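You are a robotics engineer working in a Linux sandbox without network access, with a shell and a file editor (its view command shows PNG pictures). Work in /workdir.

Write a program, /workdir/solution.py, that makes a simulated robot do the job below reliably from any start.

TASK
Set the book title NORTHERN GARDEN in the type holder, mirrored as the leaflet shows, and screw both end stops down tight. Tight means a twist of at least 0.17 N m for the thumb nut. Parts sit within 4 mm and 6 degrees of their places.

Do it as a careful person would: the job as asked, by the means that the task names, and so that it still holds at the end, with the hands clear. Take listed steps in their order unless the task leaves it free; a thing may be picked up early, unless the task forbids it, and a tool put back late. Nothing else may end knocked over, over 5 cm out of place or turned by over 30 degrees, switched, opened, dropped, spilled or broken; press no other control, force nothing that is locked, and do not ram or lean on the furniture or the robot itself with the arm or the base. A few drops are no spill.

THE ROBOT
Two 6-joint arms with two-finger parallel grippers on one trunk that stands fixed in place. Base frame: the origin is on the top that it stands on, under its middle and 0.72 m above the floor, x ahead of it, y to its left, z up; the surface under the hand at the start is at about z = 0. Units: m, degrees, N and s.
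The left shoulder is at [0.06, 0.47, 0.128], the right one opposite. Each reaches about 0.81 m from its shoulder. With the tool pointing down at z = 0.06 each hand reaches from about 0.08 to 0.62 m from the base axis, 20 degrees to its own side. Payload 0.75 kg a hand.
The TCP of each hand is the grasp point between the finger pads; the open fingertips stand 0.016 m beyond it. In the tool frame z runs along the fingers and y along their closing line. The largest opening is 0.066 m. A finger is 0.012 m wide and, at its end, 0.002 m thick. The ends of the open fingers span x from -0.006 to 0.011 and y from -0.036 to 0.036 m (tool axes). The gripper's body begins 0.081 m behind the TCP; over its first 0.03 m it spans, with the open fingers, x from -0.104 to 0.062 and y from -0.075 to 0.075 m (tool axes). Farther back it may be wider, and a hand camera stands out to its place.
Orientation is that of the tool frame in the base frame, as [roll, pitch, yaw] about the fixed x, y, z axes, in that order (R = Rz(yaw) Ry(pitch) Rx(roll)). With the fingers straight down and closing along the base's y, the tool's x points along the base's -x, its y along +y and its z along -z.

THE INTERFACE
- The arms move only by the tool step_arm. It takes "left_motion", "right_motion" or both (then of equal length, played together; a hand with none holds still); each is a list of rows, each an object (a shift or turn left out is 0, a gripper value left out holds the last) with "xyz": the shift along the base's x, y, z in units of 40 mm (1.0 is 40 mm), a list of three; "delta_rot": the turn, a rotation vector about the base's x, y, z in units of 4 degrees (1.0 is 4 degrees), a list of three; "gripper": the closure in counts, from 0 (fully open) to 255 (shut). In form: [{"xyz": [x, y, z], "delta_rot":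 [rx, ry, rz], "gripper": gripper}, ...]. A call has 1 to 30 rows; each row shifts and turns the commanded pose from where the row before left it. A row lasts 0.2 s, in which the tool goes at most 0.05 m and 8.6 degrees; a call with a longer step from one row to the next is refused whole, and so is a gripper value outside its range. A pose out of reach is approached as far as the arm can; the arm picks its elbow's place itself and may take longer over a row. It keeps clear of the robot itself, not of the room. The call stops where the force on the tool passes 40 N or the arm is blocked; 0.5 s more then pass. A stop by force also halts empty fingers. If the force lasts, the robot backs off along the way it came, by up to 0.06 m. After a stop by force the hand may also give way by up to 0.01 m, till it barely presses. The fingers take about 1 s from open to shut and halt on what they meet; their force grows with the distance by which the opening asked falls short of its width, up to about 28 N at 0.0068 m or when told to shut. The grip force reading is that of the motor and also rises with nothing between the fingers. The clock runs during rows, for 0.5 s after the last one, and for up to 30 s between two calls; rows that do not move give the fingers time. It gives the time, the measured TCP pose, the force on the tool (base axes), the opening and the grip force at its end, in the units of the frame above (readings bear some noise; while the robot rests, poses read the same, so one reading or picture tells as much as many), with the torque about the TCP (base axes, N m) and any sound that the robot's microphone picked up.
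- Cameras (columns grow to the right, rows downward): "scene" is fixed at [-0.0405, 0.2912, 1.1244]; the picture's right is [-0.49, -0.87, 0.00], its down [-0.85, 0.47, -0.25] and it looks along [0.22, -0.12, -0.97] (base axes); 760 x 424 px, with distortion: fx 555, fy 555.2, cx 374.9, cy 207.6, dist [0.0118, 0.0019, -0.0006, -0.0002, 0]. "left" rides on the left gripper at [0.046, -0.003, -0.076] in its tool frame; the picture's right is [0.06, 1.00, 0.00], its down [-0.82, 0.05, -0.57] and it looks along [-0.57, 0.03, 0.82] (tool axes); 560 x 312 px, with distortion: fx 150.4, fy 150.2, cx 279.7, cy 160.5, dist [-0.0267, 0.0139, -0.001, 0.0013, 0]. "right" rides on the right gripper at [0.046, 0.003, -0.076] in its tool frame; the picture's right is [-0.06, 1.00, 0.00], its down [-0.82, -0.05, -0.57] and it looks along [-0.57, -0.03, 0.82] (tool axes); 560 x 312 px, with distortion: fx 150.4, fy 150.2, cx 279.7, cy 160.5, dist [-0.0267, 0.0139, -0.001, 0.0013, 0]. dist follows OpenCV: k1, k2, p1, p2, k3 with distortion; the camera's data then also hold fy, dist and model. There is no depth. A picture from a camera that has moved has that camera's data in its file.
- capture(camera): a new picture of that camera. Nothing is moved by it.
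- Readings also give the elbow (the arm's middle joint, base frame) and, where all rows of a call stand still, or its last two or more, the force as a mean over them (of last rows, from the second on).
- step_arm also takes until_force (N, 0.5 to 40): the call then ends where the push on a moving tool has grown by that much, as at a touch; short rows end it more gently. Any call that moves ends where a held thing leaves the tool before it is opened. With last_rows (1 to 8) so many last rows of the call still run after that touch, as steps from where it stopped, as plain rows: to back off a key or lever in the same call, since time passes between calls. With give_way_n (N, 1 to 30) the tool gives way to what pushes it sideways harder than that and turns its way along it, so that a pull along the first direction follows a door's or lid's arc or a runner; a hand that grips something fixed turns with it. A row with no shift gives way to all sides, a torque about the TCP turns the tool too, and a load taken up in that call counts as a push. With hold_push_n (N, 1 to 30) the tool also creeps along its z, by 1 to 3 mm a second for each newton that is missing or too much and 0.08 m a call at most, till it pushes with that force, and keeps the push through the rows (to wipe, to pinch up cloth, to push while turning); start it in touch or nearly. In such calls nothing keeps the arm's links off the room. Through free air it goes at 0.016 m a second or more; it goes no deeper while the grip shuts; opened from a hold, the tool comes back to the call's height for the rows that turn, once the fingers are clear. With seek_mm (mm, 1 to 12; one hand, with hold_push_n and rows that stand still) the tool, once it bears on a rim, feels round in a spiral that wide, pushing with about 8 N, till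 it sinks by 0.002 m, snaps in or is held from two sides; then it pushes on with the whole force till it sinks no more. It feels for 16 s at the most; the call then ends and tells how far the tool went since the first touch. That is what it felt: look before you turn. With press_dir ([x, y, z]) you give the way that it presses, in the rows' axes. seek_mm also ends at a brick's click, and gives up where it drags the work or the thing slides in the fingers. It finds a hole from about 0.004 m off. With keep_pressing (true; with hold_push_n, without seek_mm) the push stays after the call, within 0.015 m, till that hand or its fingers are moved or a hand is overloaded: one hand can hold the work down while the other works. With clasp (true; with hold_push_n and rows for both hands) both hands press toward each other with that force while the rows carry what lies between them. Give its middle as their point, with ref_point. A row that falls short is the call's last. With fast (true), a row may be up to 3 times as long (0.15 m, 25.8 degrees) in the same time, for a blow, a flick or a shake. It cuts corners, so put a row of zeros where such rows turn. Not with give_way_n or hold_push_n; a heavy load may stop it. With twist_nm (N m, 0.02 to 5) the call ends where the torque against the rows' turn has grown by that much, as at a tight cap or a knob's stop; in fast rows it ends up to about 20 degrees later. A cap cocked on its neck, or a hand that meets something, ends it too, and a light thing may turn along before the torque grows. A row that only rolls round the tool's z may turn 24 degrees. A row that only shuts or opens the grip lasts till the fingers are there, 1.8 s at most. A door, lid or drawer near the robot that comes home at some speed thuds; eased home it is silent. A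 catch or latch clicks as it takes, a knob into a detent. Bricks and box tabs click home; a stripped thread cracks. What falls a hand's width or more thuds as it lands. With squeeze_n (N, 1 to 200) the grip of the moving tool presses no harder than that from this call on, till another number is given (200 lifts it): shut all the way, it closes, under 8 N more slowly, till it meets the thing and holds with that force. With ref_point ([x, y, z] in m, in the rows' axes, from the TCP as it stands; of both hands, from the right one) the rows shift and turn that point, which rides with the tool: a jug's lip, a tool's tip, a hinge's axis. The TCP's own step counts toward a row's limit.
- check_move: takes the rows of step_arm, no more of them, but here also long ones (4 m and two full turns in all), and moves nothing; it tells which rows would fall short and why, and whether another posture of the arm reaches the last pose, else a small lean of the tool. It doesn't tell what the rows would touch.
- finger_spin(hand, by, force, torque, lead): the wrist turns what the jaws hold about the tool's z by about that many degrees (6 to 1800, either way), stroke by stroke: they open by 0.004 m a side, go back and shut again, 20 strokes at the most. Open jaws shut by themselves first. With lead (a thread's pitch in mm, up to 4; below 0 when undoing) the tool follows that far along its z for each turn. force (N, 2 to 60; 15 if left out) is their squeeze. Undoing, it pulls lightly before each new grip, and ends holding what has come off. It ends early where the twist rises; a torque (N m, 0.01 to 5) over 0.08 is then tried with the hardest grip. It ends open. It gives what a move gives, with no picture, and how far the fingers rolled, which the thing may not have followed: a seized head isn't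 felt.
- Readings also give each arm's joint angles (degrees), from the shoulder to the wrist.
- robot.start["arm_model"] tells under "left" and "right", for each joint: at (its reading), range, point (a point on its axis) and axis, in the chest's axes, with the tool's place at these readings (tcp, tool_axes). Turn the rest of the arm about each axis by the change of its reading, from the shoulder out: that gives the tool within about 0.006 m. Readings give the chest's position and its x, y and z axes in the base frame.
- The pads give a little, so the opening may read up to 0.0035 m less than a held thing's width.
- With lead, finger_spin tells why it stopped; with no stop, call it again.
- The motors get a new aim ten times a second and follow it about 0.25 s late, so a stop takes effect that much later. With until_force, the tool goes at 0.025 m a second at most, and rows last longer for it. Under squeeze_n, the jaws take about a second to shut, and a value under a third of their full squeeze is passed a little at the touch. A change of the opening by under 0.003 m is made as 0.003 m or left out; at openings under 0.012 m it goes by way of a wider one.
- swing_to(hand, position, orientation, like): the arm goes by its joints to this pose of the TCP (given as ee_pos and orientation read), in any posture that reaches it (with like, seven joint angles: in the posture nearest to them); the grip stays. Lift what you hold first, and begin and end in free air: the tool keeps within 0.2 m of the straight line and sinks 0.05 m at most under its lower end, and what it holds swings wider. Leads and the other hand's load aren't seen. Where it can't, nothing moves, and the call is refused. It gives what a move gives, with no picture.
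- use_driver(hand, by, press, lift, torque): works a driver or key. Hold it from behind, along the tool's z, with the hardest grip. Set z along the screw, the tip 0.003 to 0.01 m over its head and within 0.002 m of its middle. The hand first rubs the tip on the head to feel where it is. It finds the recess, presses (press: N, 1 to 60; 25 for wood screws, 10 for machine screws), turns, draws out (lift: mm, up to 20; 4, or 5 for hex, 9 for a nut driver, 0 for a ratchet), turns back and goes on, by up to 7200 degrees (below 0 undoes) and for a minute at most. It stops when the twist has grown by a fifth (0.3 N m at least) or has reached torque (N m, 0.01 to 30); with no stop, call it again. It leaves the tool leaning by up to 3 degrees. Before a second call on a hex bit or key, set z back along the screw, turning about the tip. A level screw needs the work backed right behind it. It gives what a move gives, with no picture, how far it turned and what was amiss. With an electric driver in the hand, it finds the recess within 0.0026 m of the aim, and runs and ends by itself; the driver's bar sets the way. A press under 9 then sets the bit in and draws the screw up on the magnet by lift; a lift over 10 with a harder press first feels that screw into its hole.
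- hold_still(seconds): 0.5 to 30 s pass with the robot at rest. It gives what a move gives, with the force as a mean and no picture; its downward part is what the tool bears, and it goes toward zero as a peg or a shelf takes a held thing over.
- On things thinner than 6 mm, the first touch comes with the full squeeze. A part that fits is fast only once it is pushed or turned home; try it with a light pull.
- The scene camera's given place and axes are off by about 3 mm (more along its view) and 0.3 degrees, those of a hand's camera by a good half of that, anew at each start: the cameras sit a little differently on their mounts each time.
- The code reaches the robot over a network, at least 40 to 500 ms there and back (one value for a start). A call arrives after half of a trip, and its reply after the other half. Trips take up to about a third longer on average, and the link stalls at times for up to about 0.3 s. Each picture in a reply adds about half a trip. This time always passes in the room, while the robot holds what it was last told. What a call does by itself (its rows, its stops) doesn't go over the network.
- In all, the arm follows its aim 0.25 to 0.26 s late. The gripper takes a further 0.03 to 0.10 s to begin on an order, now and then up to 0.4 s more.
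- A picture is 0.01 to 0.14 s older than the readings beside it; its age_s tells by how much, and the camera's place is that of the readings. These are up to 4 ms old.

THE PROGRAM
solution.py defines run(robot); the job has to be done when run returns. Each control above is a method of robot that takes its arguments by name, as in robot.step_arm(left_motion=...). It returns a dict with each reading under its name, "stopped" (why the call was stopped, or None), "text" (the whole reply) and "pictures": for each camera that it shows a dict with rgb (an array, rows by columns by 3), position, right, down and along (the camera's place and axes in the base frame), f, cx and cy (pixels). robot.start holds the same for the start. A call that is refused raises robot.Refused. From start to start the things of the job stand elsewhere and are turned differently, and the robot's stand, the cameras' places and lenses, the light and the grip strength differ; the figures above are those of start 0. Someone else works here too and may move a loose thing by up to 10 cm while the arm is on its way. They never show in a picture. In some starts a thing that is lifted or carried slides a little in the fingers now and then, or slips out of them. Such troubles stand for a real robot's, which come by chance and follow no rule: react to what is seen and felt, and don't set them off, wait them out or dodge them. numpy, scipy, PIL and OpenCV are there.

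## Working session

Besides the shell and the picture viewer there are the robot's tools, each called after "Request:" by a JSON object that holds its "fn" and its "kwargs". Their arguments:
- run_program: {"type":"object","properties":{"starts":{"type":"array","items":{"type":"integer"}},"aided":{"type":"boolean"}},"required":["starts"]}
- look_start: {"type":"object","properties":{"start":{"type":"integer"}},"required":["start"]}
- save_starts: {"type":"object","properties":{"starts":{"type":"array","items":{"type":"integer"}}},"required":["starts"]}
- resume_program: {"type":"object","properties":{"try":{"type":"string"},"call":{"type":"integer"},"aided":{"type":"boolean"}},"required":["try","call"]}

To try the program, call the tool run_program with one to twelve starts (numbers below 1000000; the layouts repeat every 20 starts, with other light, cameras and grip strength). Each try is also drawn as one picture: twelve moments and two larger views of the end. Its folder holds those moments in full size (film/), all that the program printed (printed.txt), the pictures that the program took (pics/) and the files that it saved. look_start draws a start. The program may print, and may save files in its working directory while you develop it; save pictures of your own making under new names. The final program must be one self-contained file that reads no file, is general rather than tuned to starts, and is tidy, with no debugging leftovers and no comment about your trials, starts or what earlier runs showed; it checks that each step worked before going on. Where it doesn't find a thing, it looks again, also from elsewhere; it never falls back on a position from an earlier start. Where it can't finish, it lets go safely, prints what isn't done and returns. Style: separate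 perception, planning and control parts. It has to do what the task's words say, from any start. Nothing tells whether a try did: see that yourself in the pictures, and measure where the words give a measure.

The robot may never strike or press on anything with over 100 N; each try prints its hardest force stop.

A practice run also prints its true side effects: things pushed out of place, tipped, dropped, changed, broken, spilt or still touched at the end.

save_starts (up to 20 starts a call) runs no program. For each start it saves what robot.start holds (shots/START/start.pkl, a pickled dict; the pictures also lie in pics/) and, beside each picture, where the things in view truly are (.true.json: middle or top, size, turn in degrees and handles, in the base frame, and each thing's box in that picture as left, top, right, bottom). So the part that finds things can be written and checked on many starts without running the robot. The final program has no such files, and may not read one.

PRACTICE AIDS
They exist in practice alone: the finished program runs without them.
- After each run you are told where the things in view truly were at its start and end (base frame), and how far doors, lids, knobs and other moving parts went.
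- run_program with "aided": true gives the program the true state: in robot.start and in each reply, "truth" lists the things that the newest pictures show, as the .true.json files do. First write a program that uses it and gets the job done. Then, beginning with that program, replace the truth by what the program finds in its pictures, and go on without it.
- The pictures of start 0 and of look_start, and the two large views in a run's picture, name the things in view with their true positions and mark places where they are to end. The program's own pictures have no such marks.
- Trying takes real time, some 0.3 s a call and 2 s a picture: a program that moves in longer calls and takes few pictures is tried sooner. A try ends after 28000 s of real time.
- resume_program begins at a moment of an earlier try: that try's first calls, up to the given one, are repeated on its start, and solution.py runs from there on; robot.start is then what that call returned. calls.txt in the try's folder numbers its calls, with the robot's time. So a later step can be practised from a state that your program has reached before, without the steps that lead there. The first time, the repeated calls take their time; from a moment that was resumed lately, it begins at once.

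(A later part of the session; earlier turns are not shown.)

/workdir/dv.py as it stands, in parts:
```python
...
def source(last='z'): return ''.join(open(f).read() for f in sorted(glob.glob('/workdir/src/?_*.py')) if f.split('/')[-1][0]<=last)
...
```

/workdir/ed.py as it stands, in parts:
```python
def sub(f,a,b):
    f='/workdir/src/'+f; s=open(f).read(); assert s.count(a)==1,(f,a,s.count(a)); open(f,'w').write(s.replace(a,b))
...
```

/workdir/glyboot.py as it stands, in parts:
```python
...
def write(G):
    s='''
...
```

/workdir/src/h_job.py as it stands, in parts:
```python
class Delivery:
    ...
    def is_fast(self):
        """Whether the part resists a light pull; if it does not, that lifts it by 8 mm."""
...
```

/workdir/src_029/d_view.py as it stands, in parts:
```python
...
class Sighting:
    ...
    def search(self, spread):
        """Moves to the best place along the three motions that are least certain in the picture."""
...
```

```bash
cd /workdir && PYTHONPATH=. python -c "
from ed import *
sub('h_job.py','if delivery.is_fast() or height < 0.5:','if height < 0.5 or delivery.is_fast():')
" && cat src/d_view.py && cut -c1-200 src/b_glyphs.py | head -12
```

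```text
class View:
    """One picture of a hand's camera, and what can be measured in it."""

    BINS = 16

    def __init__(self, picture):
        self.focal = np.array([picture["f"], picture.get("fy", picture["f"])])
        self.centre = np.array([picture["cx"], picture["cy"]])
        self.distortion = np.array(picture.get("dist", np.zeros(5)), float)
        self.rgb = picture["rgb"]
        self.size = np.array(self.rgb.shape[1::-1])
        self.image = cv2.GaussianBlur(255 * (self.rgb.astype(np.float32) / 255) ** 0.7, (0, 0), 0.6)
        self.blocked = np.zeros(self.rgb.shape[:2], np.uint8)
        self.blocked[int(0.72 * self.size[1]):] = 1
        across, down = (cv2.Sobel(self.image, cv2.CV_32F, *d, scale=0.125) for d in ((1, 0), (0, 1)))
        slopes = [np.cos(a) * across + np.sin(a) * down for a in np.arange(self.BINS // 2) * 2 * np.pi / self.BINS]
        rising = [s.sum(axis=2) / 3 ** 0.5 for s in slopes]
        rising += [-r for r in rising]
        plain = [np.linalg.norm(s, axis=2) for s in slopes] * 2
        strength = np.maximum(np.array(plain + rising, np.float32), 0)
        self.response = strength / (strength + 12)

    @staticmethod
    def given_pose(picture):
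        pose = np.eye(4)
        axes = np.array([picture["right"], picture["down"], picture["along"]]).T
        pose[:3, :3], pose[:3, 3] = Rotation.from_matrix(axes).as_matrix(), 1000 * np.array(picture["position"])
        return pose

    def project(self, points):
        """Pixels of points that are given in the camera's frame."""
        k1, k2, p1, p2, k3 = self.distortion
        depth = np.maximum(points[..., 2], 1.0)
        x, y = np.clip(points[..., 0] / depth, -4, 4), np.clip(points[..., 1] / depth, -4, 4)
        r2 = x * x + y * y
        scale = 1 + r2 * (k1 + r2 * (k2 + r2 * k3))
        bent = np.stack([x * scale + 2 * p1 * x * y + p2 * (r2 + 2 * x * x),
                         y * scale + p1 * (r2 + 2 * y * y) + 2 * p2 * x * y], axis=-1)
        return self.centre + self.focal * bent

    def motion(self, relative, points):
        """How the pixels of a thing's points move with small motions in the thing's frame."""
        seen = apply(relative, points)
        pixels = self.project(seen)
        shifts = np.stack([(self.project(seen + 0.01 * relative[:3, k]) - pixels) / 0.01 for k in range(3)], axis=2)
        return pixels, np.concatenate([shifts, np.cross(points[:, None, :], shifts)], axis=2)

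    def block(self, points):
        hull = cv2.convexHull(np.clip(self.project(points), -3000, 3000).astype(np.int32))
        cv2.fillConvexPoly(self.blocked, hull, 1)
        cv2.polylines(self.blocked, [hull], True, 1, 5)

    def inside(self, pixels, margin=4):
        return ((pixels > margin) & (pixels < self.size - 1 - margin)).all(axis=-1)

    def cells(self, pixels):
        """The rows and columns nearest to pixels."""
        return tuple(np.clip(pixels[..., k] + 0.5, 0, self.size[k] - 1).astype(int) for k in (1, 0))

    def clear(self, pixels):
        return self.inside(pixels) & (self.blocked[self.cells(pixels)] == 0)

    def sample(self, pixels, image=None):
        pixels = pixels.astype(np.float32)
        return cv2.remap(self.image if image is None else image, pixels[..., 0], pixels[..., 1], cv2.INTER_CUBIC,
                         borderMode=cv2.BORDER_REPLICATE)

    def edge_score(self, pixels, normals, polarity, weights):
        """The mean strength of edges at sets of pixels (sets x points x 2)."""
        angle = np.arctan2(normals[:, 1], normals[:, 0]) + np.pi * (polarity > 0)
        channel = np.round(angle * self.BINS / (2 * np.pi)).astype(int) % self.BINS + self.BINS * (polarity != 0)
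        return self.response[(channel, *self.cells(pixels))] @ (weights / weights.sum())

    def render(self, boxes):
        """For each pixel: the depth of the nearest box (corners and pose), its number, and the axis of its face."""
        pixels = np.stack(np.meshgrid(*map(np.arange, self.size)), axis=2).astype(np.float32)
        rays = cv2.undistortPoints(((pixels - self.centre) / self.focal).reshape(-1, 1, 2), np.eye(3), self.distortion)
        rays = np.dstack([rays.reshape(pixels.shape), np.ones(pixels.shape[:2])])
        depth, number, axis = (np.full(pixels.shape[:2], value) for value in (np.inf, -1, 0))
        for k, (box, pose) in enumerate(boxes):
            corners = apply(pose, list(itertools.product(*box.T)))
            if corners[:, 2].max() > 10:
                window = tuple(slice(cells.min(), cells.max() + 1) for cells in self.cells(self.project(corners)))
                ends = (box - inverse(pose)[:3, 3])[:, None, None] / (rays[window] @ pose[:3, :3] + 1e-9)
                enter, leave = ends.min(axis=0), ends.max(axis=0).min(axis=2)
                hit = (enter.max(axis=2) < np.minimum(leave, depth[window])) & (leave > 0)
                depth[window][hit], number[window][hit], axis[window][hit] = enter[hit].max(axis=1), k, enter[hit].argmax(axis=1)
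        return depth, number, axis

    def colours(self, relative, points):
        """The colours at those of a thing's points that are in view."""
        pixels = self.project(apply(relative, points))
        return self.sample(pixels[None])[0][self.clear(pixels)]

    def tint(self, material):
        """From -1 to 1, how much each pixel looks like a material."""
        red, green, blue = self.image.transpose(2, 0, 1)
        total = red + green + blue + 30
        if material == "brass":
            tint = np.maximum(((np.minimum(red, 1.3 * green) - blue) / total - 0.1) / 0.08, np.minimum((total - 690) / 60, 0.3))
        elif material == "blue":
            tint = ((blue - np.maximum(red, 0.85 * green)) / total - 0.07) / 0.04
        else:
            tint = np.minimum(2 - (np.abs(2 * green - red - blue) + 0.5 * np.abs(red - blue)) / total / 0.03, (total - 280) / 100)
        return np.clip(tint, -1, 1)

    def find_edges(self, pixels, normals, polarity, reach):
        """The likeliest edge on each normal within reach: where it is, and how clear."""
        offsets = np.arange(-reach - 1, reach + 1.01, 0.5)
        line = pixels[:, None] + offsets[None, :, None] * normals[:, None]
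        side = 0.8 * normals[:, None, ::-1] * [1, -1]
        profile = (self.sample(line - side) + self.sample(line) + self.sample(line + side)) / 3
        slope = profile[:, 2:] - profile[:, :-2]
        strength = np.where(polarity[:, None] == 0, np.linalg.norm(slope, axis=2),
                            -polarity[:, None] * slope.sum(axis=2) / 3 ** 0.5)
        before, at, after = strength[:, :-2], strength[:, 1:-1], strength[:, 2:]
        merit = np.where((at >= before) & (at > after), np.minimum(at, 30), 0) * np.exp(-(offsets[2:-2] / reach) ** 2)
        rows, best = np.arange(len(pixels)), merit.argmax(axis=1)
        before, at, after = before[rows, best], at[rows, best], after[rows, best]
        offset = offsets[2:-2][best] + np.clip(0.25 * (before - after) / np.minimum(before - 2 * at + after, -1e-6), -0.5, 0.5)
        return pixels + offset[:, None] * normals, np.clip((at - 2.5) / 7, 0, 1) * (merit.max(axis=1) > 0)


def hidden(eye, points, boxes):
    """Which points lie behind or within any of the boxes."""
    rays = (points - eye)[:, None, :]
    rays = np.where(np.abs(rays) < 1e-9, 1e-9, rays)
    one, other = (boxes[:, 0] + 0.02 - eye) / rays, (boxes[:, 1] - 0.02 - eye) / rays
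    enter, leave = np.minimum(one, other).max(axis=2), np.maximum(one, other).min(axis=2)
    return ((np.minimum(leave, 1) - np.maximum(enter, 0)) * np.linalg.norm(rays, axis=2) > 0.4).any(axis=1)


def room(scene, points):
    """The distance from each point to the nearest thing of a scene."""
    nearest = np.full(np.shape(points)[:-1], np.inf)
    for shape, pose in scene:
        own = apply(inverse(pose), points)
        for low, high in shape.boxes:
            nearest = np.minimum(nearest, np.linalg.norm(own - np.clip(own, low, high), axis=-1))
    return nearest


class Sighting:
    """The edges of one shape, matched in one picture. Poses are in the camera's frame."""

    def __init__(self, view, shape, relative, others=()):
        self.view, self.shape, self.relative, self.quality = view, shape, relative, 0.0
        seen = apply(relative, shape.points)
        pixels = view.project(seen)
        keep = np.flatnonzero((view.inside(pixels) if shape.name == "finger" else view.clear(pixels))
                              & (seen[:, 2] > 25) & (np.linalg.norm(seen, axis=1) < 420))
        for other, pose in [(shape, relative), *others]:
            if len(keep) and len(other.boxes):
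                back = inverse(pose)
                keep = keep[~hidden(back[:3, 3], apply(back, seen[keep]), other.boxes)]
        outline = pixels[keep[shape.telling[keep]]]
        if shape.helping and len(outline):
            gaps = np.linalg.norm(pixels[keep, None] - outline, axis=2).min(axis=1)
            keep = keep[shape.telling[keep] | (shape.polarity[keep] != 0) | (gaps > 2.5)]
        self.points, self.tangents, self.polarity = shape.points[keep], shape.tangents[keep], shape.polarity[keep]
        self.weights = np.minimum(np.linalg.norm(view.project(apply(relative, self.points + self.tangents))
                                                 - pixels[keep], axis=1) / 1.5, 1.5)
        self.telling = shape.telling[keep]
        self.share = self.telling.sum() / shape.telling.sum()
        self.grain = np.linalg.norm(relative[:3, 3]) ** 2 / max(relative[2, 3], 1.0) / view.focal[0]
        self.usable = self.weights @ self.telling > 12
        eye = inverse(relative)[:3, 3]
        self.plain = self.share > 0.5 and self.grain < 1.8 and np.hypot(*eye[:2]) < eye[2] - shape.height

    def layout(self):
        pixels, motion = self.view.motion(self.relative, self.points)
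        along = np.einsum("nij,nj->ni", motion[:, :, :3], self.tangents)
        along /= np.linalg.norm(along, axis=1)[:, None] + 1e-9
        return pixels, along[:, ::-1] * [-1, 1], motion

    def search(self, spread):
        """Moves to the best place along the three motions that are least certain in the picture."""
        few = slice(None, None, len(self.points) // 160 + 1)
        pixels, normals, motion = (part[few] for part in self.layout())
        values, vectors = np.linalg.eigh(spread)
        root = vectors * np.sqrt(np.maximum(values, 0))
        _, sizes, turns = np.linalg.svd((motion @ root).reshape(-1, 6) / np.sqrt(len(pixels)), full_matrices=False)
        grids = []
        for size, most in zip(sizes[:3], (16, 16, 6)):
            count = int(min(most, np.ceil(3 * size / 0.9)))
            grids.append(np.linspace(-3, 3, 2 * count + 1) if size > 0.2 else np.zeros(1))
        trials = np.array(np.meshgrid(*grids)).reshape(3, -1).T
        changes = trials @ (root @ turns[:3].T).T
        shifted = pixels + (changes @ motion.reshape(-1, 6).T).reshape(len(trials), -1, 2).astype(np.float32)
        scores = self.view.edge_score(shifted, normals, self.polarity[few], self.weights[few] + 1e-6)
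        best = np.argmax(scores * (1 - 0.012 * (trials ** 2).sum(axis=1)))
        self.relative = self.relative @ step(changes[best])
        return scores[best]

    def refine(self, spread, reaches=(3.0, 2.0, 1.5, 1.5)):
        total = np.zeros(6)
        for reach in reaches:
            pixels, self.normals, _ = self.layout()
            self.found, clarity = self.view.find_edges(pixels, self.normals, self.polarity, reach)
            for _ in range(2):
                misses = self.misses(self.relative)[0]
                if self.shape.name in LETTERS or self.shape.name == SPACER:
                    misses = self.discount_swell(misses, self.weights * clarity * (np.abs(misses) < 2))
                self.trust = self.weights * clarity / (1 + (3 * misses / reach) ** 2) ** 2
                self.trust /= 0.2 ** 2 * (1 + self.trust.sum() / self.shape.weight)
                stiffness, pull, _ = self.equations(self.relative)
                change = np.linalg.solve(np.eye(6) + spread @ stiffness, spread @ (pull + stiffness @ total)) - total
                self.relative, total = self.relative @ step(change), total + change
        self.fits = clarity * np.exp(-(self.misses(self.relative)[0] / 0.8) ** 2)
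        weights = self.weights * self.telling
        mean = np.average(self.fits, weights=weights)
        directed = weights * (self.tangents[:, :2] ** 2).T / (self.tangents ** 2).sum(axis=1)
        self.quality = ((directed @ self.fits + 4 * mean) / (directed.sum(axis=1) + 4)).min()
        self.cost = self.equations(self.relative)[2]
        return self

    def discount_swell(self, misses, weights):
        """Blur makes a bright face look wider or narrower; that says nothing about its place."""
        outline = (self.telling | (self.polarity != 0)).astype(float)
        design = np.c_[outline, self.normals]
        weighted = design.T * weights * outline
        swell = np.linalg.solve(weighted @ design + 3 * np.eye(3), weighted @ misses)[0] * outline
        self.found = self.found + swell[:, None] * self.normals
        return misses - swell

    def misses(self, relative):
        pixels, motion = self.view.motion(relative, self.points)
        return ((pixels - self.found) * self.normals).sum(axis=1), np.einsum("ni,nij->nj", self.normals, motion)

    def equations(self, relative):
        misses, slopes = self.misses(relative)
        return slopes.T @ (slopes * self.trust[:, None]), -slopes.T @ (self.trust * misses), self.trust @ misses ** 2


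def spreads(*sigmas):
    """A covariance from three lengths and three angles in degrees."""
    return np.diag((np.array(sigmas) * [1, 1, 1, DEG, DEG, DEG]) ** 2)


class GlyphReader:
    """Tells which letter a face shows, and how it is turned, by correlation."""

    HALF, TURNS, SHIFT = 13, 48, 4

    def __init__(self):
        self.kinds, faces, masks = [], [], []
        size = 2 * self.HALF + 1
        for shape in LETTERS.values():
            body = shape.boxes[0][:, :2] * 0.97
            outline = [np.array([body[0], (body[1, 0], body[0, 1]), body[1], (body[0, 0], body[1, 1])])]
            for yaw in np.arange(self.TURNS) * 2 * np.pi / self.TURNS:
                drawn = []
                for loops in (shape.loops, outline):
                    fine = np.zeros((size * 4, size * 4), np.float32)
                    turned = [(loop @ frame(yaw=yaw)[:2, :2].T + self.HALF + 0.375) * 64 for loop in loops]
                    cv2.fillPoly(fine, [np.round(t).astype(np.int32) for t in turned], 1.0, shift=4)
                    drawn.append(cv2.resize(fine, (size, size), interpolation=cv2.INTER_AREA))
                faces.append([cv2.GaussianBlur(drawn[0], (0, 0), blur).ravel() for blur in (0.7, 1.5)])
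                masks.append(drawn[1].ravel())
                self.kinds.append((shape.name, yaw))
        self.masks = np.array(masks) / np.sum(masks, axis=1)[:, None]
        faces = np.array(faces).transpose(1, 0, 2)
< truncated lines 265-312 >
...alg.norm(one - other) - DOT_PITCH) < 3:
                pose = frame(*(one + other)[:2] / 2, TRAY, np.arctan2(*(one - other)[1::-1]) - np.pi / 2)
                yield self.attempt(SHAPES["holder"], pose @ frame(-DOT_X, -DOT_Y), spread)

    def attempt(self, shape, pose, spread):
        """The sighting of a shape that is supposed to be near a pose."""
        sighting = Sighting(self.view, shape, self.back @ pose)
        for scale in (1.0, 0.3):
            if sighting.usable:
                sighting.search(spread * scale)
                sighting = Sighting(self.view, shape, sighting.relative)
        return sighting.refine(spread) if sighting.usable else sighting

    def parts(self, known):
        """Sightings of small parts, outside the known area of the picture."""
        places, colours, valid = self.top_view(TRAY + 19, known)
        if valid.sum() < 500:
            return
        greenness = colours[..., 1] - np.maximum(colours[..., 0], colours[..., 2])
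        oddness = cv2.GaussianBlur(colours.max(axis=2) - 2 * greenness, (0, 0), 4)
        oddness -= cv2.morphologyEx(oddness, cv2.MORPH_OPEN, cv2.getStructuringElement(cv2.MORPH_ELLIPSE, (37, 37)))
        peaks = (oddness == cv2.dilate(oddness, np.ones((19, 19)))) & (oddness > 20) & valid
        eye = self.camera[:3, 3]
        for _, row, column in sorted(zip(-oddness[peaks], *np.nonzero(peaks)))[:40]:
            ray = places[row, column] - eye
            red, _, blue = colours[max(row - 3, 0):row + 4, max(column - 3, 0):column + 4].mean(axis=(0, 1))
            found = []
            if blue < 1.35 * red:
                place = eye + ray * (TRAY + LETTER_HEIGHT - eye[2]) / ray[2]
                name, pose, score, _ = self.reader.read(self.view, self.camera, place)
                if score > 0.65:
                    name, pose, score, _ = self.reader.read(self.view, self.camera, apply(pose, (0, 0, LETTER_HEIGHT)))
                found = self.confirmed(LETTERS[name], pose) if score > 0.8 else []
            if not found:
                for name in (SPACER, "nut") if blue < 1.35 * red else ("stop",):
                    found += self.confirmed(SHAPES[name], self.best_turn(SHAPES[name], ray))
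            yield from found

    def confirmed(self, shape, pose):
        """The sighting of a proposed part, in a list that is empty if edges or colours speak against it."""
        sighting = self.attempt(shape, pose, spreads(1, 1, 1, 1, 1, 3))
        pose = self.camera @ sighting.relative
        whole = sighting.share > (0.45 if shape.name == "stop" else 0.9)
        sure = whole and sighting.quality > (0.5 if shape.name == "stop" else 0.7)
        return [sighting] if sure and (shape.name in LETTERS or self.right_colour(shape, pose) > 0.75) and self.on_tray(pose) else []

    def best_turn(self, shape, ray):
        eye = self.camera[:3, 3]
        middle = np.mean(shape.face, axis=0)
        place = eye + ray * (TRAY + middle[2] - eye[2]) / ray[2]
        yaws = {"stop": np.arange(0, 360, 12), SPACER: np.arange(0, 180, 10), "nut": [0]}[shape.name]
        slack = 6.0 if shape.name == "stop" else 2.0
        best = (-1.0, frame(*place[:2], TRAY))
        for yaw in yaws:
            trial = Sighting(self.view, shape, self.back @ frame(*place, yaw * DEG) @ frame(*-middle))
            if trial.usable:
                score = trial.search(spreads(slack, slack, 0, 0, 0, 0))
                pose = self.camera @ trial.relative
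                score *= 0.3 + self.right_colour(shape, pose)
                best = max(best, (score, pose), key=lambda b: b[0])
        return best[1]

    def on_tray(self, pose):
        """Whether much of the ground round a place is green."""
        ring = [(24 * np.cos(t), 24 * np.sin(t), 0) for t in np.arange(16) * np.pi / 8]
        pixels = self.view.project(apply(self.back @ pose, ring))
        red, green, blue = self.view.sample(pixels[None])[0].T
        return np.mean(((green > 1.06 * red) & (2 * green > 1.08 * (red + blue)))[self.view.clear(pixels)].tolist() or 0) > 0.35

    def right_colour(self, shape, pose):
        """The share of a part's face that has the part's colour."""
        colours = self.view.sample(self.view.project(apply(self.back @ pose, shape.face))[None])[0] + 1
        red, green, blue = colours.T
        if shape.name == "stop":
            return np.mean((blue > 1.45 * red) & (blue > 1.15 * green))
        level = np.median(green)
        return np.mean((np.abs(green / level - 1) < 0.13) & (np.abs(2 * green / (red + blue) - 1) < 0.07)
                       & (np.abs(blue / red - 1) < 0.2) & (level > 70))


class Clue:
    """What one picture shows of a material, apart from the things that are known.

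    A scene is a list of the shapes and poses of those things.
    """

    def __init__(self, view, camera, scene, material):
        self.view, self.eye, self.back = view, camera[:3, 3], inverse(camera)
        boxes = [(shape, box, self.back @ pose) for shape, pose in scene for box in shape.boxes]
        self.depth, number, axis = view.render([entry[1:] for entry in boxes])
        alike, letter, metal = np.array([(shape.material == material and box[1, 2] != BASE_TOP, shape.name in LETTERS,
                                          shape.name == "holder") for shape, box, _ in boxes] + [(False,) * 3])[number].transpose(2, 0, 1)
        glyph, tint = letter & (axis == 2), view.tint(material)
        seams = cv2.morphologyEx((3 * number + axis).astype(np.int16), cv2.MORPH_GRADIENT, np.ones((4, 4))) != 0
        self.tint = np.where(glyph, cv2.GaussianBlur(tint, (0, 0), 2.5), np.minimum(tint, 1 - alike)).astype(np.float32)
        self.promise, self.roughness = np.maximum(self.tint, 0), view.response[:View.BINS // 2].max(axis=0)
        self.edges = view.response[:View.BINS // 2] * (1 - np.float32(0.3) * (seams & alike))
        if material == "steel":
            self.promise = np.maximum(self.promise, 2.5 * (self.roughness - 0.2) * (metal & alike & ~seams))
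            self.tint = np.minimum(tint, 0.5)
        view.response = None

    def locate(self, points):
        """The pixels of points; which of them are in view, and which lie behind a known thing."""
        seen = apply(self.back, points)
        pixels = self.view.project(seen)
        return pixels, self.view.clear(pixels), seen[..., 2] > self.depth[self.view.cells(pixels)] + 3


class Hunt:
    """Finds a fallen part in any posture, from its colour and its edges in several pictures."""

    QUARTER_TURNS = Rotation.create_group("O").as_matrix().round()
    MERIT = np.array([1, -0.5, 0.25])    # of its edges, of edges on its skin, and of its colour

    def __init__(self, name):
        self.shape, self.clues, self.scene, self.random = FALLEN[name], [], [], np.random.default_rng(0)
        octants = self.shape.middle + 300 * np.array(list(itertools.product((-1, 1), repeat=3)))
        self.facing = np.array([~hidden(eye, self.shape.points, self.shape.boxes) for eye in octants])

    def add(self, view, camera, scene):
        self.scene = scene
        self.clues.append(Clue(view, camera, scene, self.shape.material))

    def places(self, centre, reach):
        """Where something of the part's look and size lies on what is known, the likeliest first."""
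        offsets = np.arange(-reach - 30, reach + 30.1, 2)
        places = np.stack(np.broadcast_arrays(centre[0] + offsets, centre[1] + offsets[:, None], TRAY + 11), axis=2)
        for shape, pose in self.scene:
            own = apply(inverse(pose), places)[..., :2]
            for low, high in shape.boxes if shape is shape.upright else ():
                above = ((own > low[:2] - 2) & (own < high[:2] + 2)).all(axis=2)
                places[above, 2] = np.maximum(places[above, 2], pose[2, 3] + high[2] + 11)
        total, count = np.zeros((2, *places.shape[:2]), np.float32)
        for clue in self.clues:
            pixels, clear, behind = clue.locate(places)
            valid = clear & ~behind & (np.linalg.norm(places[..., :2] - clue.eye[:2], axis=2) < 1.3 * clue.eye[2])
            total += valid * clue.view.sample(pixels, clue.promise)
            count += valid
        blobs = cv2.GaussianBlur(total / np.maximum(count, 1.3), (0, 0), 3)
        blobs -= cv2.morphologyEx(blobs, cv2.MORPH_OPEN, cv2.getStructuringElement(cv2.MORPH_ELLIPSE, (23, 23)))
        distance = np.hypot(offsets, offsets[:, None]) / reach
        peaks = (blobs == cv2.dilate(blobs, np.ones((13, 13)))) & (blobs > 0.13) & (distance < 1)
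        return places[peaks][np.argsort((0.2 * distance - blobs)[peaks])]

    def near(self, place):
        """The pictures that show a place best."""
        clues = [clue for clue in self.clues if clue.locate(place)[1]]
        return sorted(clues, key=lambda clue: np.linalg.norm(clue.eye - place))[:7]

    def score(self, turns, middles, clues):
        """For each of many poses: how strong the edges are, how rough the skin is, and how right its colour."""
        shape, sums, totals = self.shape, np.zeros((3, len(turns))), np.zeros((3, len(turns)))
        points, tangents, skin, normals = (part @ turns.transpose(0, 2, 1) for part in (
            shape.points - shape.middle, shape.tangents, shape.skin - shape.middle, shape.normals))
        for clue in clues:
            rays = (clue.eye - middles) / np.linalg.norm(clue.eye - middles, axis=1)[:, None]
            pixels, clear, behind = clue.locate(points + middles[:, None])
            along = tangents @ clue.view.motion(clue.back, middles[:1])[1][0, :, :3].T
            weights = self.facing[(np.einsum("ni,nij->nj", rays, turns) > 0) @ [4, 2, 1]] * clear * np.linalg.norm(along, axis=2)
            channel = np.round(np.arctan2(along[..., 0], -along[..., 1]) * View.BINS / (2 * np.pi)).astype(int) % len(clue.edges)
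            edges = (clue.edges[(channel, *clue.view.cells(pixels))] * weights * ~behind).sum(axis=1)
            length = (weights * (1 - 0.7 * behind)).sum(axis=1)
            pixels, clear, behind = clue.locate(skin + middles[:, None])
            weights = np.maximum(np.einsum("ni,nki->nk", rays, normals) - 0.25, 0) * clear * ~behind
            cells = clue.view.cells(pixels)
            sums += [edges, (clue.roughness[cells] * weights).sum(axis=1), (clue.tint[cells] * weights).sum(axis=1)]
            totals += [length, weights.sum(axis=1), weights.sum(axis=1)]
        return (sums + [[0], [1], [0]]) / (totals + [[10], [2], [2]])

    def fit(self, place):
        """The merit of the pose near a place that suits the pictures best, and that pose, by a random search."""
        clues, random = self.near(place), self.random

        def merit():
            return self.MERIT @ self.score(turns, middles, clues)

        level = Rotation.from_euler("z", random.uniform(0, 2 * np.pi, (1200, 1))).as_matrix() @ np.tile(self.QUARTER_TURNS, (50, 1, 1))
        turns = np.r_[level, Rotation.from_quat(random.normal(size=(1200, 4))).as_matrix()]
        middles = place + random.normal(0, 0.07 * np.ptp(self.shape.skin, axis=0).max() + 2, (len(turns), 3))
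        merits = merit()
        for size, count in zip(np.geomspace(2.5, 0.3, 14), np.geomspace(48, 3, 14).astype(int)):
            best = np.argsort(-merits)[:count]
            changes = random.normal(0, size, (2, count, 24, 3)) * (random.random((2, count, 24, 3)) < 0.6)
            changes[:, :, 0] = 0
            turns = Rotation.from_rotvec(changes[0].reshape(-1, 3) * 3.5 * DEG).as_matrix() @ turns[best].repeat(24, axis=0)
            middles = (middles[best, None] + changes[1]).reshape(-1, 3)
            merits = merit()
            best = merits.reshape(count, 24).argmax(axis=1) + 24 * np.arange(count)
            turns, middles, merits = turns[best], middles[best], merits[best]
        best = merits.argmax()
        return merits[best], self.pose(turns[best], middles[best])

    def pose(self, turn, middle):
        pose = frame(*middle - turn @ self.shape.middle)
        pose[:3, :3] = turn
        return pose

    def likeness(self, letter, pose, clues):
        """How much the face of a letter in that pose looks like its glyph; middling if it is hidden."""
        drawn = cv2.fillPoly(np.zeros((120, 120), np.float32), [np.round(4 * loop + 60).astype(np.int32) for loop in letter.loops], 1.0)
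        grid = np.array(list(itertools.product(np.arange(-9, 9.1), np.arange(1.5 - letter.width / 2, letter.width / 2 - 1.4))))
        strokes = cv2.GaussianBlur(drawn, (0, 0), 4)[tuple((4 * grid + 60).astype(int).T[::-1])]
        strokes = (strokes - strokes.mean()) / strokes.std()
        face = apply(pose, np.c_[grid, np.full(len(grid), LETTER_HEIGHT - 0.5)])
        total, weight = 0.034 - 0.004 * abs(pose[2, 2]), 0.1
        for clue in clues:
            ray, (pixels, clear, behind) = clue.eye - face.mean(axis=0), clue.locate(face)
            squareness = ray @ pose[:3, 2] / np.linalg.norm(ray)
            if squareness > 0.3 and clear.all() and behind.mean() < 0.25:
                greys = clue.view.sample(pixels + np.array(list(itertools.product((-1, 0, 1), repeat=2)))[:, None]).mean(axis=2)
                share = (squareness * 150 / np.linalg.norm(ray)) ** 2
                total += share * (greys @ strokes / len(grid) / np.maximum(greys.std(axis=1), 15)).max()
                weight += share
        return total / weight

    def read(self, pose, names):
        """Which of the letters a block is, and its pose with the face where the glyph is."""
        middle = apply(pose, self.shape.middle)
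        clues, turns = self.near(middle), pose[:3, :3] @ self.QUARTER_TURNS
        edges = self.score(turns, np.tile(middle, (len(turns), 1)), clues)[0]
        options = [(self.likeness(LETTERS[name], self.pose(turn, middle), clues) - 0.15 * max(turn[2, 2], 0) + 0.5 * edge,
                    name, self.pose(turn, middle)) for turn, edge in zip(turns, edges) for name in names]
        trace("   faces", *(f"{o[0]:.2f}{o[1]}{np.round(o[2][:3, 2], 1)}" for o in sorted(options, key=lambda o: -o[0])[:9:2]))
        return max(options, key=lambda option: option[0])[1:]

# ========================================================================== perception

# For each letter: the width of its body, and the outline of its mirrored face in tenths
# of a mm (x toward the letter's top, y along its row).
GLYPHS = {
    "A": (18.6, "83 -6 81 16 69 30 24 44 -72 80 -85 76 -88 60 -83 49 -50 31 -44 10 -44 -11 -49 -23 -76 -34 -86 "
                "-45 -88 -62 -81 -72 -69 -73 65 -26 80 -15 | 18 -7 -3 -11 -12 -4 -13 11 -7 18 2 19 20 11 26 1"),
    "B": (16.8, "85 -35 83 19 75 43 64 56 51 61 32 61 4 48 -17 66 -38 70 -63 63 -76 51 -83 33 -86 11 -86 -59 -81 "
                "-69 -50 -72 69 -71 81 -65 | -44 -33 -54 -27 -56 10 -51 23 -43 31 -27 31 -16 21 -13 -22 -19 -31 | "
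                "26 -33 19 -28 17 -21 18 9 23 18 32 23 45 21 54 3 54 -24 43 -33"),
    "C": (17.7, "82 19 76 40 65 56 43 68 33 62 29 46 49 23 53 11 53 -2 49 -16 33 -31 4 -36 -21 -34 -36 -28 -51 "
```

```bash
cd /workdir && cat > fin.py <<'EOF'
# final build: the sources without tracing
import ast, re, collections, sys
from dv import source
src = source(); lines = src.split('\n'); tree = ast.parse(src); drop = set()
def debug(n):
    if isinstance(n, ast.FunctionDef) and n.name == 'report': return True
    if isinstance(n, ast.Expr) and isinstance(n.value, ast.Call):
        f = n.value.func
        if isinstance(f, ast.Name) and f.id in ('trace', 'checkpoint'): return True
        if isinstance(f, ast.Attribute) and f.attr == 'report': return True
        if isinstance(f, ast.Name) and f.id == 'print' and 'TROUBLE' in ast.unparse(n): return True
for n in ast.walk(tree):
    if debug(n): drop |= set(range(n.lineno - 1 - isinstance(n, ast.FunctionDef), n.end_lineno))
out = '\n'.join(l for i, l in enumerate(lines) if i not in drop)
tree = ast.parse(out)
# unused names
loads = collections.Counter()
for n in ast.walk(tree):
    if isinstance(n, ast.Name) and isinstance(n.ctx, ast.Load): loads[n.id] += 1
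    if isinstance(n, ast.Attribute) and isinstance(n.ctx, ast.Load): loads['.' + n.attr] += 1
for n in ast.walk(tree):
    if isinstance(n, (ast.FunctionDef, ast.ClassDef)) and not loads[n.name] + loads['.' + n.name] and n.name not in ('__init__', 'run'): print('unused def', n.name)
    if isinstance(n, ast.Attribute) and isinstance(n.ctx, ast.Store) and not loads['.' + n.attr]: print('unused attr', n.attr, n.lineno)
    if isinstance(n, ast.FunctionDef):
        used = {m.id for m in ast.walk(n) if isinstance(m, ast.Name) and isinstance(m.ctx, ast.Load)}
        for m in ast.walk(n):
            if isinstance(m, ast.Name) and isinstance(m.ctx, ast.Store) and m.id not in used and m.id != '_': print('unused local', n.name, m.id, m.lineno)
        for a in n.args.args:
            if a.arg not in used: print('unused arg', n.name, a.arg)
for n in tree.body + [m for c in tree.body if isinstance(c, ast.ClassDef) for m in c.body]:
    if isinstance(n, ast.Assign):
        for m in ast.walk(n):
            if isinstance(m, ast.Name) and isinstance(m.ctx, ast.Store) and not loads[m.id] + loads['.' + m.id]: print('unused global', m.id)
ls = out.split('\n')
print(len(ls), 'lines; >120:', sum(len(l) > 120 for l in ls), '>130:', sum(len(l) > 130 for l in ls), 'max', max(map(len, ls)))
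assert not re.search(r'trace|checkpoint|practice|TROUBLE', out)
open(sys.argv[1] if len(sys.argv) > 1 else '/workdir/solution.py', 'w').write(out)
EOF
python fin.py /tmp/final.py; awk 'length>125{print FILENAME": "FNR": "length}' /tmp/final.py | wc -l; sed -n 262,315p src/d_view.py
```

```text
unused arg likeness self
unused attr reply 1593
2264 lines; >120: 51 >130: 13 max 142
33
                self.kinds.append((shape.name, yaw))
        self.masks = np.array(masks) / np.sum(masks, axis=1)[:, None]
        faces = np.array(faces).transpose(1, 0, 2)
        faces -= (faces * self.masks).sum(axis=2, keepdims=True)
        self.faces = faces * self.masks / np.sqrt((faces ** 2 * self.masks).sum(axis=2, keepdims=True))

    def read(self, view, camera, place):
        """The letter near a place: its name, pose, correlation and lead over the next best."""
        offsets = np.arange(-self.HALF - self.SHIFT, self.HALF + self.SHIFT + 1.0)
        x, y = np.meshgrid(offsets, offsets)
        patch = view.sample(view.project(apply(inverse(camera), np.stack([x, y, 0 * x], axis=2) + place))).mean(axis=2)
        size = 2 * self.HALF + 1
        windows = np.lib.stride_tricks.sliding_window_view(patch, (size, size)).reshape(-1, size * size)
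        contrast = np.sqrt(np.maximum(windows ** 2 @ self.masks.T - (windows @ self.masks.T) ** 2, 15.0 ** 2))
        scores = np.max([windows @ faces.T for faces in self.faces], axis=0) / contrast
        window, kind = np.unravel_index(scores.argmax(), scores.shape)
        ranks = np.sort(scores.max(axis=0).reshape(len(LETTERS), -1).max(axis=1))
        row, column = np.array(divmod(window, 2 * self.SHIFT + 1)) - self.SHIFT
        name, yaw = self.kinds[kind]
        return name, frame(place[0] + column, place[1] + row, place[2] - LETTER_HEIGHT, yaw), ranks[-1], ranks[-1] - ranks[-2]


class Finder:
    """Proposes things that stand on the tray in one picture."""

    def __init__(self, view, camera, reader):
        self.view, self.camera, self.back, self.reader = view, camera, inverse(camera), reader

    def top_view(self, z, known=None):
        """The picture as a map of the plane at height z, one pixel to the mm."""
        eye = self.camera[:3, 3]
        offsets = np.arange(-1.0, 1.0, 1 / (1.15 * (eye[2] - z)))[:, None] * 1.15 * (eye[2] - z)
        x, y = np.broadcast_arrays(eye[0] + offsets.T, eye[1] + offsets)
        places = np.stack([x, y, np.full(x.shape, z)], axis=2)
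        pixels = self.view.project(apply(self.back, places))
        valid = self.view.clear(pixels) & (np.hypot(offsets, offsets.T) < 1.15 * (eye[2] - z))
        if known is not None:
            valid &= self.view.sample(pixels, known) == 0
        return places, self.view.sample(pixels), valid

    def holders(self):
        """Sightings of the holder at the poses that would fit a pair of red dots."""
        lever = adjoint(frame(DOT_X, DOT_Y))
        spread = lever @ spreads(2, 2, 10, 2.5, 2.5, 3.5) @ lever.T
        places, colours, valid = self.top_view(TRAY + BASE_TOP)
        redness = cv2.GaussianBlur(colours[..., 0] - colours[..., 1:].max(axis=2), (0, 0), 1.5)
        redness -= cv2.morphologyEx(redness, cv2.MORPH_OPEN, np.ones((15, 15)))
        valid &= colours[..., 0] > 1.25 * colours[..., 1:].max(axis=2)
        dots = places[(redness == cv2.dilate(redness, np.ones((9, 9)))) & (redness > 20) & valid][:30]
        for one, other in itertools.permutations(dots, 2):
            if abs(np.linalg.norm(one - other) - DOT_PITCH) < 3:
                pose = frame(*(one + other)[:2] / 2, TRAY, np.arctan2(*(one - other)[1::-1]) - np.pi / 2)
                yield self.attempt(SHAPES["holder"], pose @ frame(-DOT_X, -DOT_Y), spread)
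```

```bash
cd /workdir && for f in src/?_*.py; do awk -v f=$f 'length>120 && !/trace\(|TROUBLE/{print substr(f,5,1)":"FNR": "$0}' $f; done; grep -n "\.reply" src/*.py
```

```text
c:202:     outline = [(11.4, 9.3, -1.0), (8.4, 0.6, FINGER_TIP), (8.4, 0.1, FINGER_TIP), (-1.5, 0.1, FINGER_TIP), (-13.8, 3.45, -18.0)]
c:211:     sections = ((-1.5, 8.4, 0, FINGER_TIP), (-1.5, 8.4, 2, FINGER_TIP), (-5, 10, 5.5, 7), (-8, 11.5, 9.5, -1), (-14, 15, 18, -18))
d:89:                 depth[window][hit], number[window][hit], axis[window][hit] = enter[hit].max(axis=1), k, enter[hit].argmax(axis=1)
d:102:             tint = np.maximum(((np.minimum(red, 1.3 * green) - blue) / total - 0.1) / 0.08, np.minimum((total - 690) / 60, 0.3))
d:106:             tint = np.minimum(2 - (np.abs(2 * green - red - blue) + 0.5 * np.abs(red - blue)) / total / 0.03, (total - 280) / 100)
d:122:         offset = offsets[2:-2][best] + np.clip(0.25 * (before - after) / np.minimum(before - 2 * at + after, -1e-6), -0.5, 0.5)
d:281:         return name, frame(place[0] + column, place[1] + row, place[2] - LETTER_HEIGHT, yaw), ranks[-1], ranks[-1] - ranks[-2]
d:356:         return [sighting] if sure and (shape.name in LETTERS or self.right_colour(shape, pose) > 0.75) and self.on_tray(pose) else []
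d:379:         return np.mean(((green > 1.06 * red) & (2 * green > 1.08 * (red + blue)))[self.view.clear(pixels)].tolist() or 0) > 0.35
d:403:                                           shape.name == "holder") for shape, box, _ in boxes] + [(False,) * 3])[number].transpose(2, 0, 1)
d:471:             weights = self.facing[(np.einsum("ni,nij->nj", rays, turns) > 0) @ [4, 2, 1]] * clear * np.linalg.norm(along, axis=2)
d:472:             channel = np.round(np.arctan2(along[..., 0], -along[..., 1]) * View.BINS / (2 * np.pi)).astype(int) % len(clue.edges)
d:489:         level = Rotation.from_euler("z", random.uniform(0, 2 * np.pi, (1200, 1))).as_matrix() @ np.tile(self.QUARTER_TURNS, (50, 1, 1))
d:497:             turns = Rotation.from_rotvec(changes[0].reshape(-1, 3) * 3.5 * DEG).as_matrix() @ turns[best].repeat(24, axis=0)
d:512:         drawn = cv2.fillPoly(np.zeros((120, 120), np.float32), [np.round(4 * loop + 60).astype(np.int32) for loop in letter.loops], 1.0)
d:513:         grid = np.array(list(itertools.product(np.arange(-9, 9.1), np.arange(1.5 - letter.width / 2, letter.width / 2 - 1.4))))
d:522:                 greys = clue.view.sample(pixels + np.array(list(itertools.product((-1, 0, 1), repeat=2)))[:, None]).mean(axis=2)
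d:533:         options = [(self.likeness(LETTERS[name], self.pose(turn, middle), clues) - 0.15 * max(turn[2, 2], 0) + 0.5 * edge,
e:212:             hand.greys += [colour / colour.mean() for colour in view.colours(holder.relative, holder.shape.face) if 40 < colour.max() < 245]
e:218:         return 0.3 if thing.name.startswith("fallen") else {"holder": 0.42, "stop": 0.42, SPACER: 0.38}.get(thing.name, 0.53)
e:232:                     (self.holder in (t, thing) or t.parent is hand or np.linalg.norm((places[t][0] - relative)[:3, 3]) < 75)]
e:294:         best = max((s for s in finder.holders() if s.quality > 0.5 and s.share > 0.25), key=lambda s: s.quality, default=None)
e:313:                 cv2.fillConvexPoly(known, cv2.convexHull(np.clip(view.project(corners), -3000, 3000).astype(np.int32)), 1)
e:318:             possible = shape.name in LETTERS or not self.census or (shape.name in self.missing() and shape.name != "stop")
f:10: AIMS = [(-0.3, 0), (-0.3, 0), (-0.3, -0.7), (-1, 0), (-0.3, 0.7), (0.5, 0), (-0.8, -0.6), (0.3, 0.6)]   # tried in turn over a stud
f:76:     return next((min(grip + extra, 66) for extra in (16, 11, 6) if room(scene, apply(tool, finger_bulk(grip + extra))).min() > 2), 0)
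f:86:     for turn, (pitch, radius, height) in itertools.product((0, 20, -20, 40, -40), ((22, 35, 42), (22, 35, 58), (0, 65, 68))
f:115:         return lowest > -5 and min(lowest - TRAY, room(self.scene, points).min()) < 4.5 < room(self.scene, apply(pose, shape.middle))
f:124:         places = np.array([(x, y, TRAY + 4) for x in range(left, left + width, spacing) for y in range(top, top + height, spacing)
f:132:         return (room(self.scene, apply(stand, self.shape.corners)).min() > 4 and widest_opening(self.scene, stand @ hold, grip) > 0
f:150:         return frame(*place - apply(pose, self.shape.middle)[:2], TRAY - apply(pose, self.shape.corners)[:, 2].min()) @ pose
f:168:             if (rank > worst or fingers[:, 2].min() < floor + 1.5 or room(self.fixed + [(self.shape, pose)], fingers).min() < 1
f:229:         places = space.places(8, cost) if cost else space.places(20, lambda places: np.linalg.norm(places - pose[:2, 3], axis=1))
f:257:         return next((stand for stand in stands if space.admits(stand, hold, arm.hand.opening) and arm.reaches(stand @ hold)), None)
g:30:         return self.chain.solve(goal, self.chain.guess(goal) if near is None else near, lambda q: self.world.tool(self.hand, q))
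g:64:             count = int(max(1, np.ceil(np.linalg.norm(change[:3]) / 48), np.ceil(np.linalg.norm(change[3:]) / (8.4 * DEG))))
g:80:             end = self.solve(goal, start if np.linalg.norm(difference(goal, last) / [60, 60, 60, 0.3, 0.3, 0.3]) < 2 else None)
g:123:                 options.append((np.sum((slopes @ change - error) ** 2) + np.sum((slopes * self.SCATTER * used) ** 2), change))
g:131:             self.command = self.command - np.where(stuck, sense * np.maximum(np.abs(miss), 0.3 * self.SLACK), 0.8 * miss)
g:152:         self.note(self.robot.step_arm(**{self.side + "_motion": [{"xyz": [0, 0, 0.2]}] * count + [{"xyz": [0, 0, 0]}] * 2}))
g:164:         turned = self.command + np.radians([0, 0, 0, 0, 0, angle * np.sign(self.chain.axes[5] @ self.chain.tool[:3, 2])])
h:154:         """Looks for a part round a place, or everywhere; it may stand or have fallen over. Tells whether it is found."""
h:167:             return merit > (least if space.beyond(middle) < 55 else 0.68) and (least < 0.45 or space.bears(hunt.shape, pose))
h:210:                         self.shift(thing, lambda places: np.linalg.norm(places - home[:2, 3], axis=1), lambda pose: not strayed(pose, home))
h:249:                 return all(any(plan.deliveries(thing, moved(pose, [e, e, 0, 0, 0, 2 * e * DEG]), goal, row)) for e in errors)
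h:322:         arm.follow([raised(arm.pose, 0.3)], free=False, opening=widest_opening(world.scene(), arm.pose, grip) or grip + 6)
h:376:             return 3.5 + (row * (self.world.pose(before, self.world.holder)[1, 3] - before.anchor[1, 3]) if before else 0)
h:378:         sides = [side for side in (-1, 1) if delivery.arm.reaches(delivery.tool(at(4 * side, 4, 14, 11 * side)))] or [-1]
h:384:             way = at(2.5 * side, gap, 5.5 - deeper, 8 * side), at(-1.7 * side, gap, 4 - deeper, 6 * side), at(-0.7 * side, gap, 1)
h:392:             if delivery.push(at(0, -1.5 - extra, 1), at(0, -1.5 - extra, -1.5 - extra)) < 2.2 and row * delivery.offset[1, 3] < 1.2:
h:497:             goal = world.pose(world.holder) @ frame(*stud(row, max(height, seated))[:3, 3]) @ grasp(nut.shape, across + STROKE / 2 * DEG, row)
src/g_arm.py:53:        self.reply, self.stopped = reply, reply["stopped"]
```

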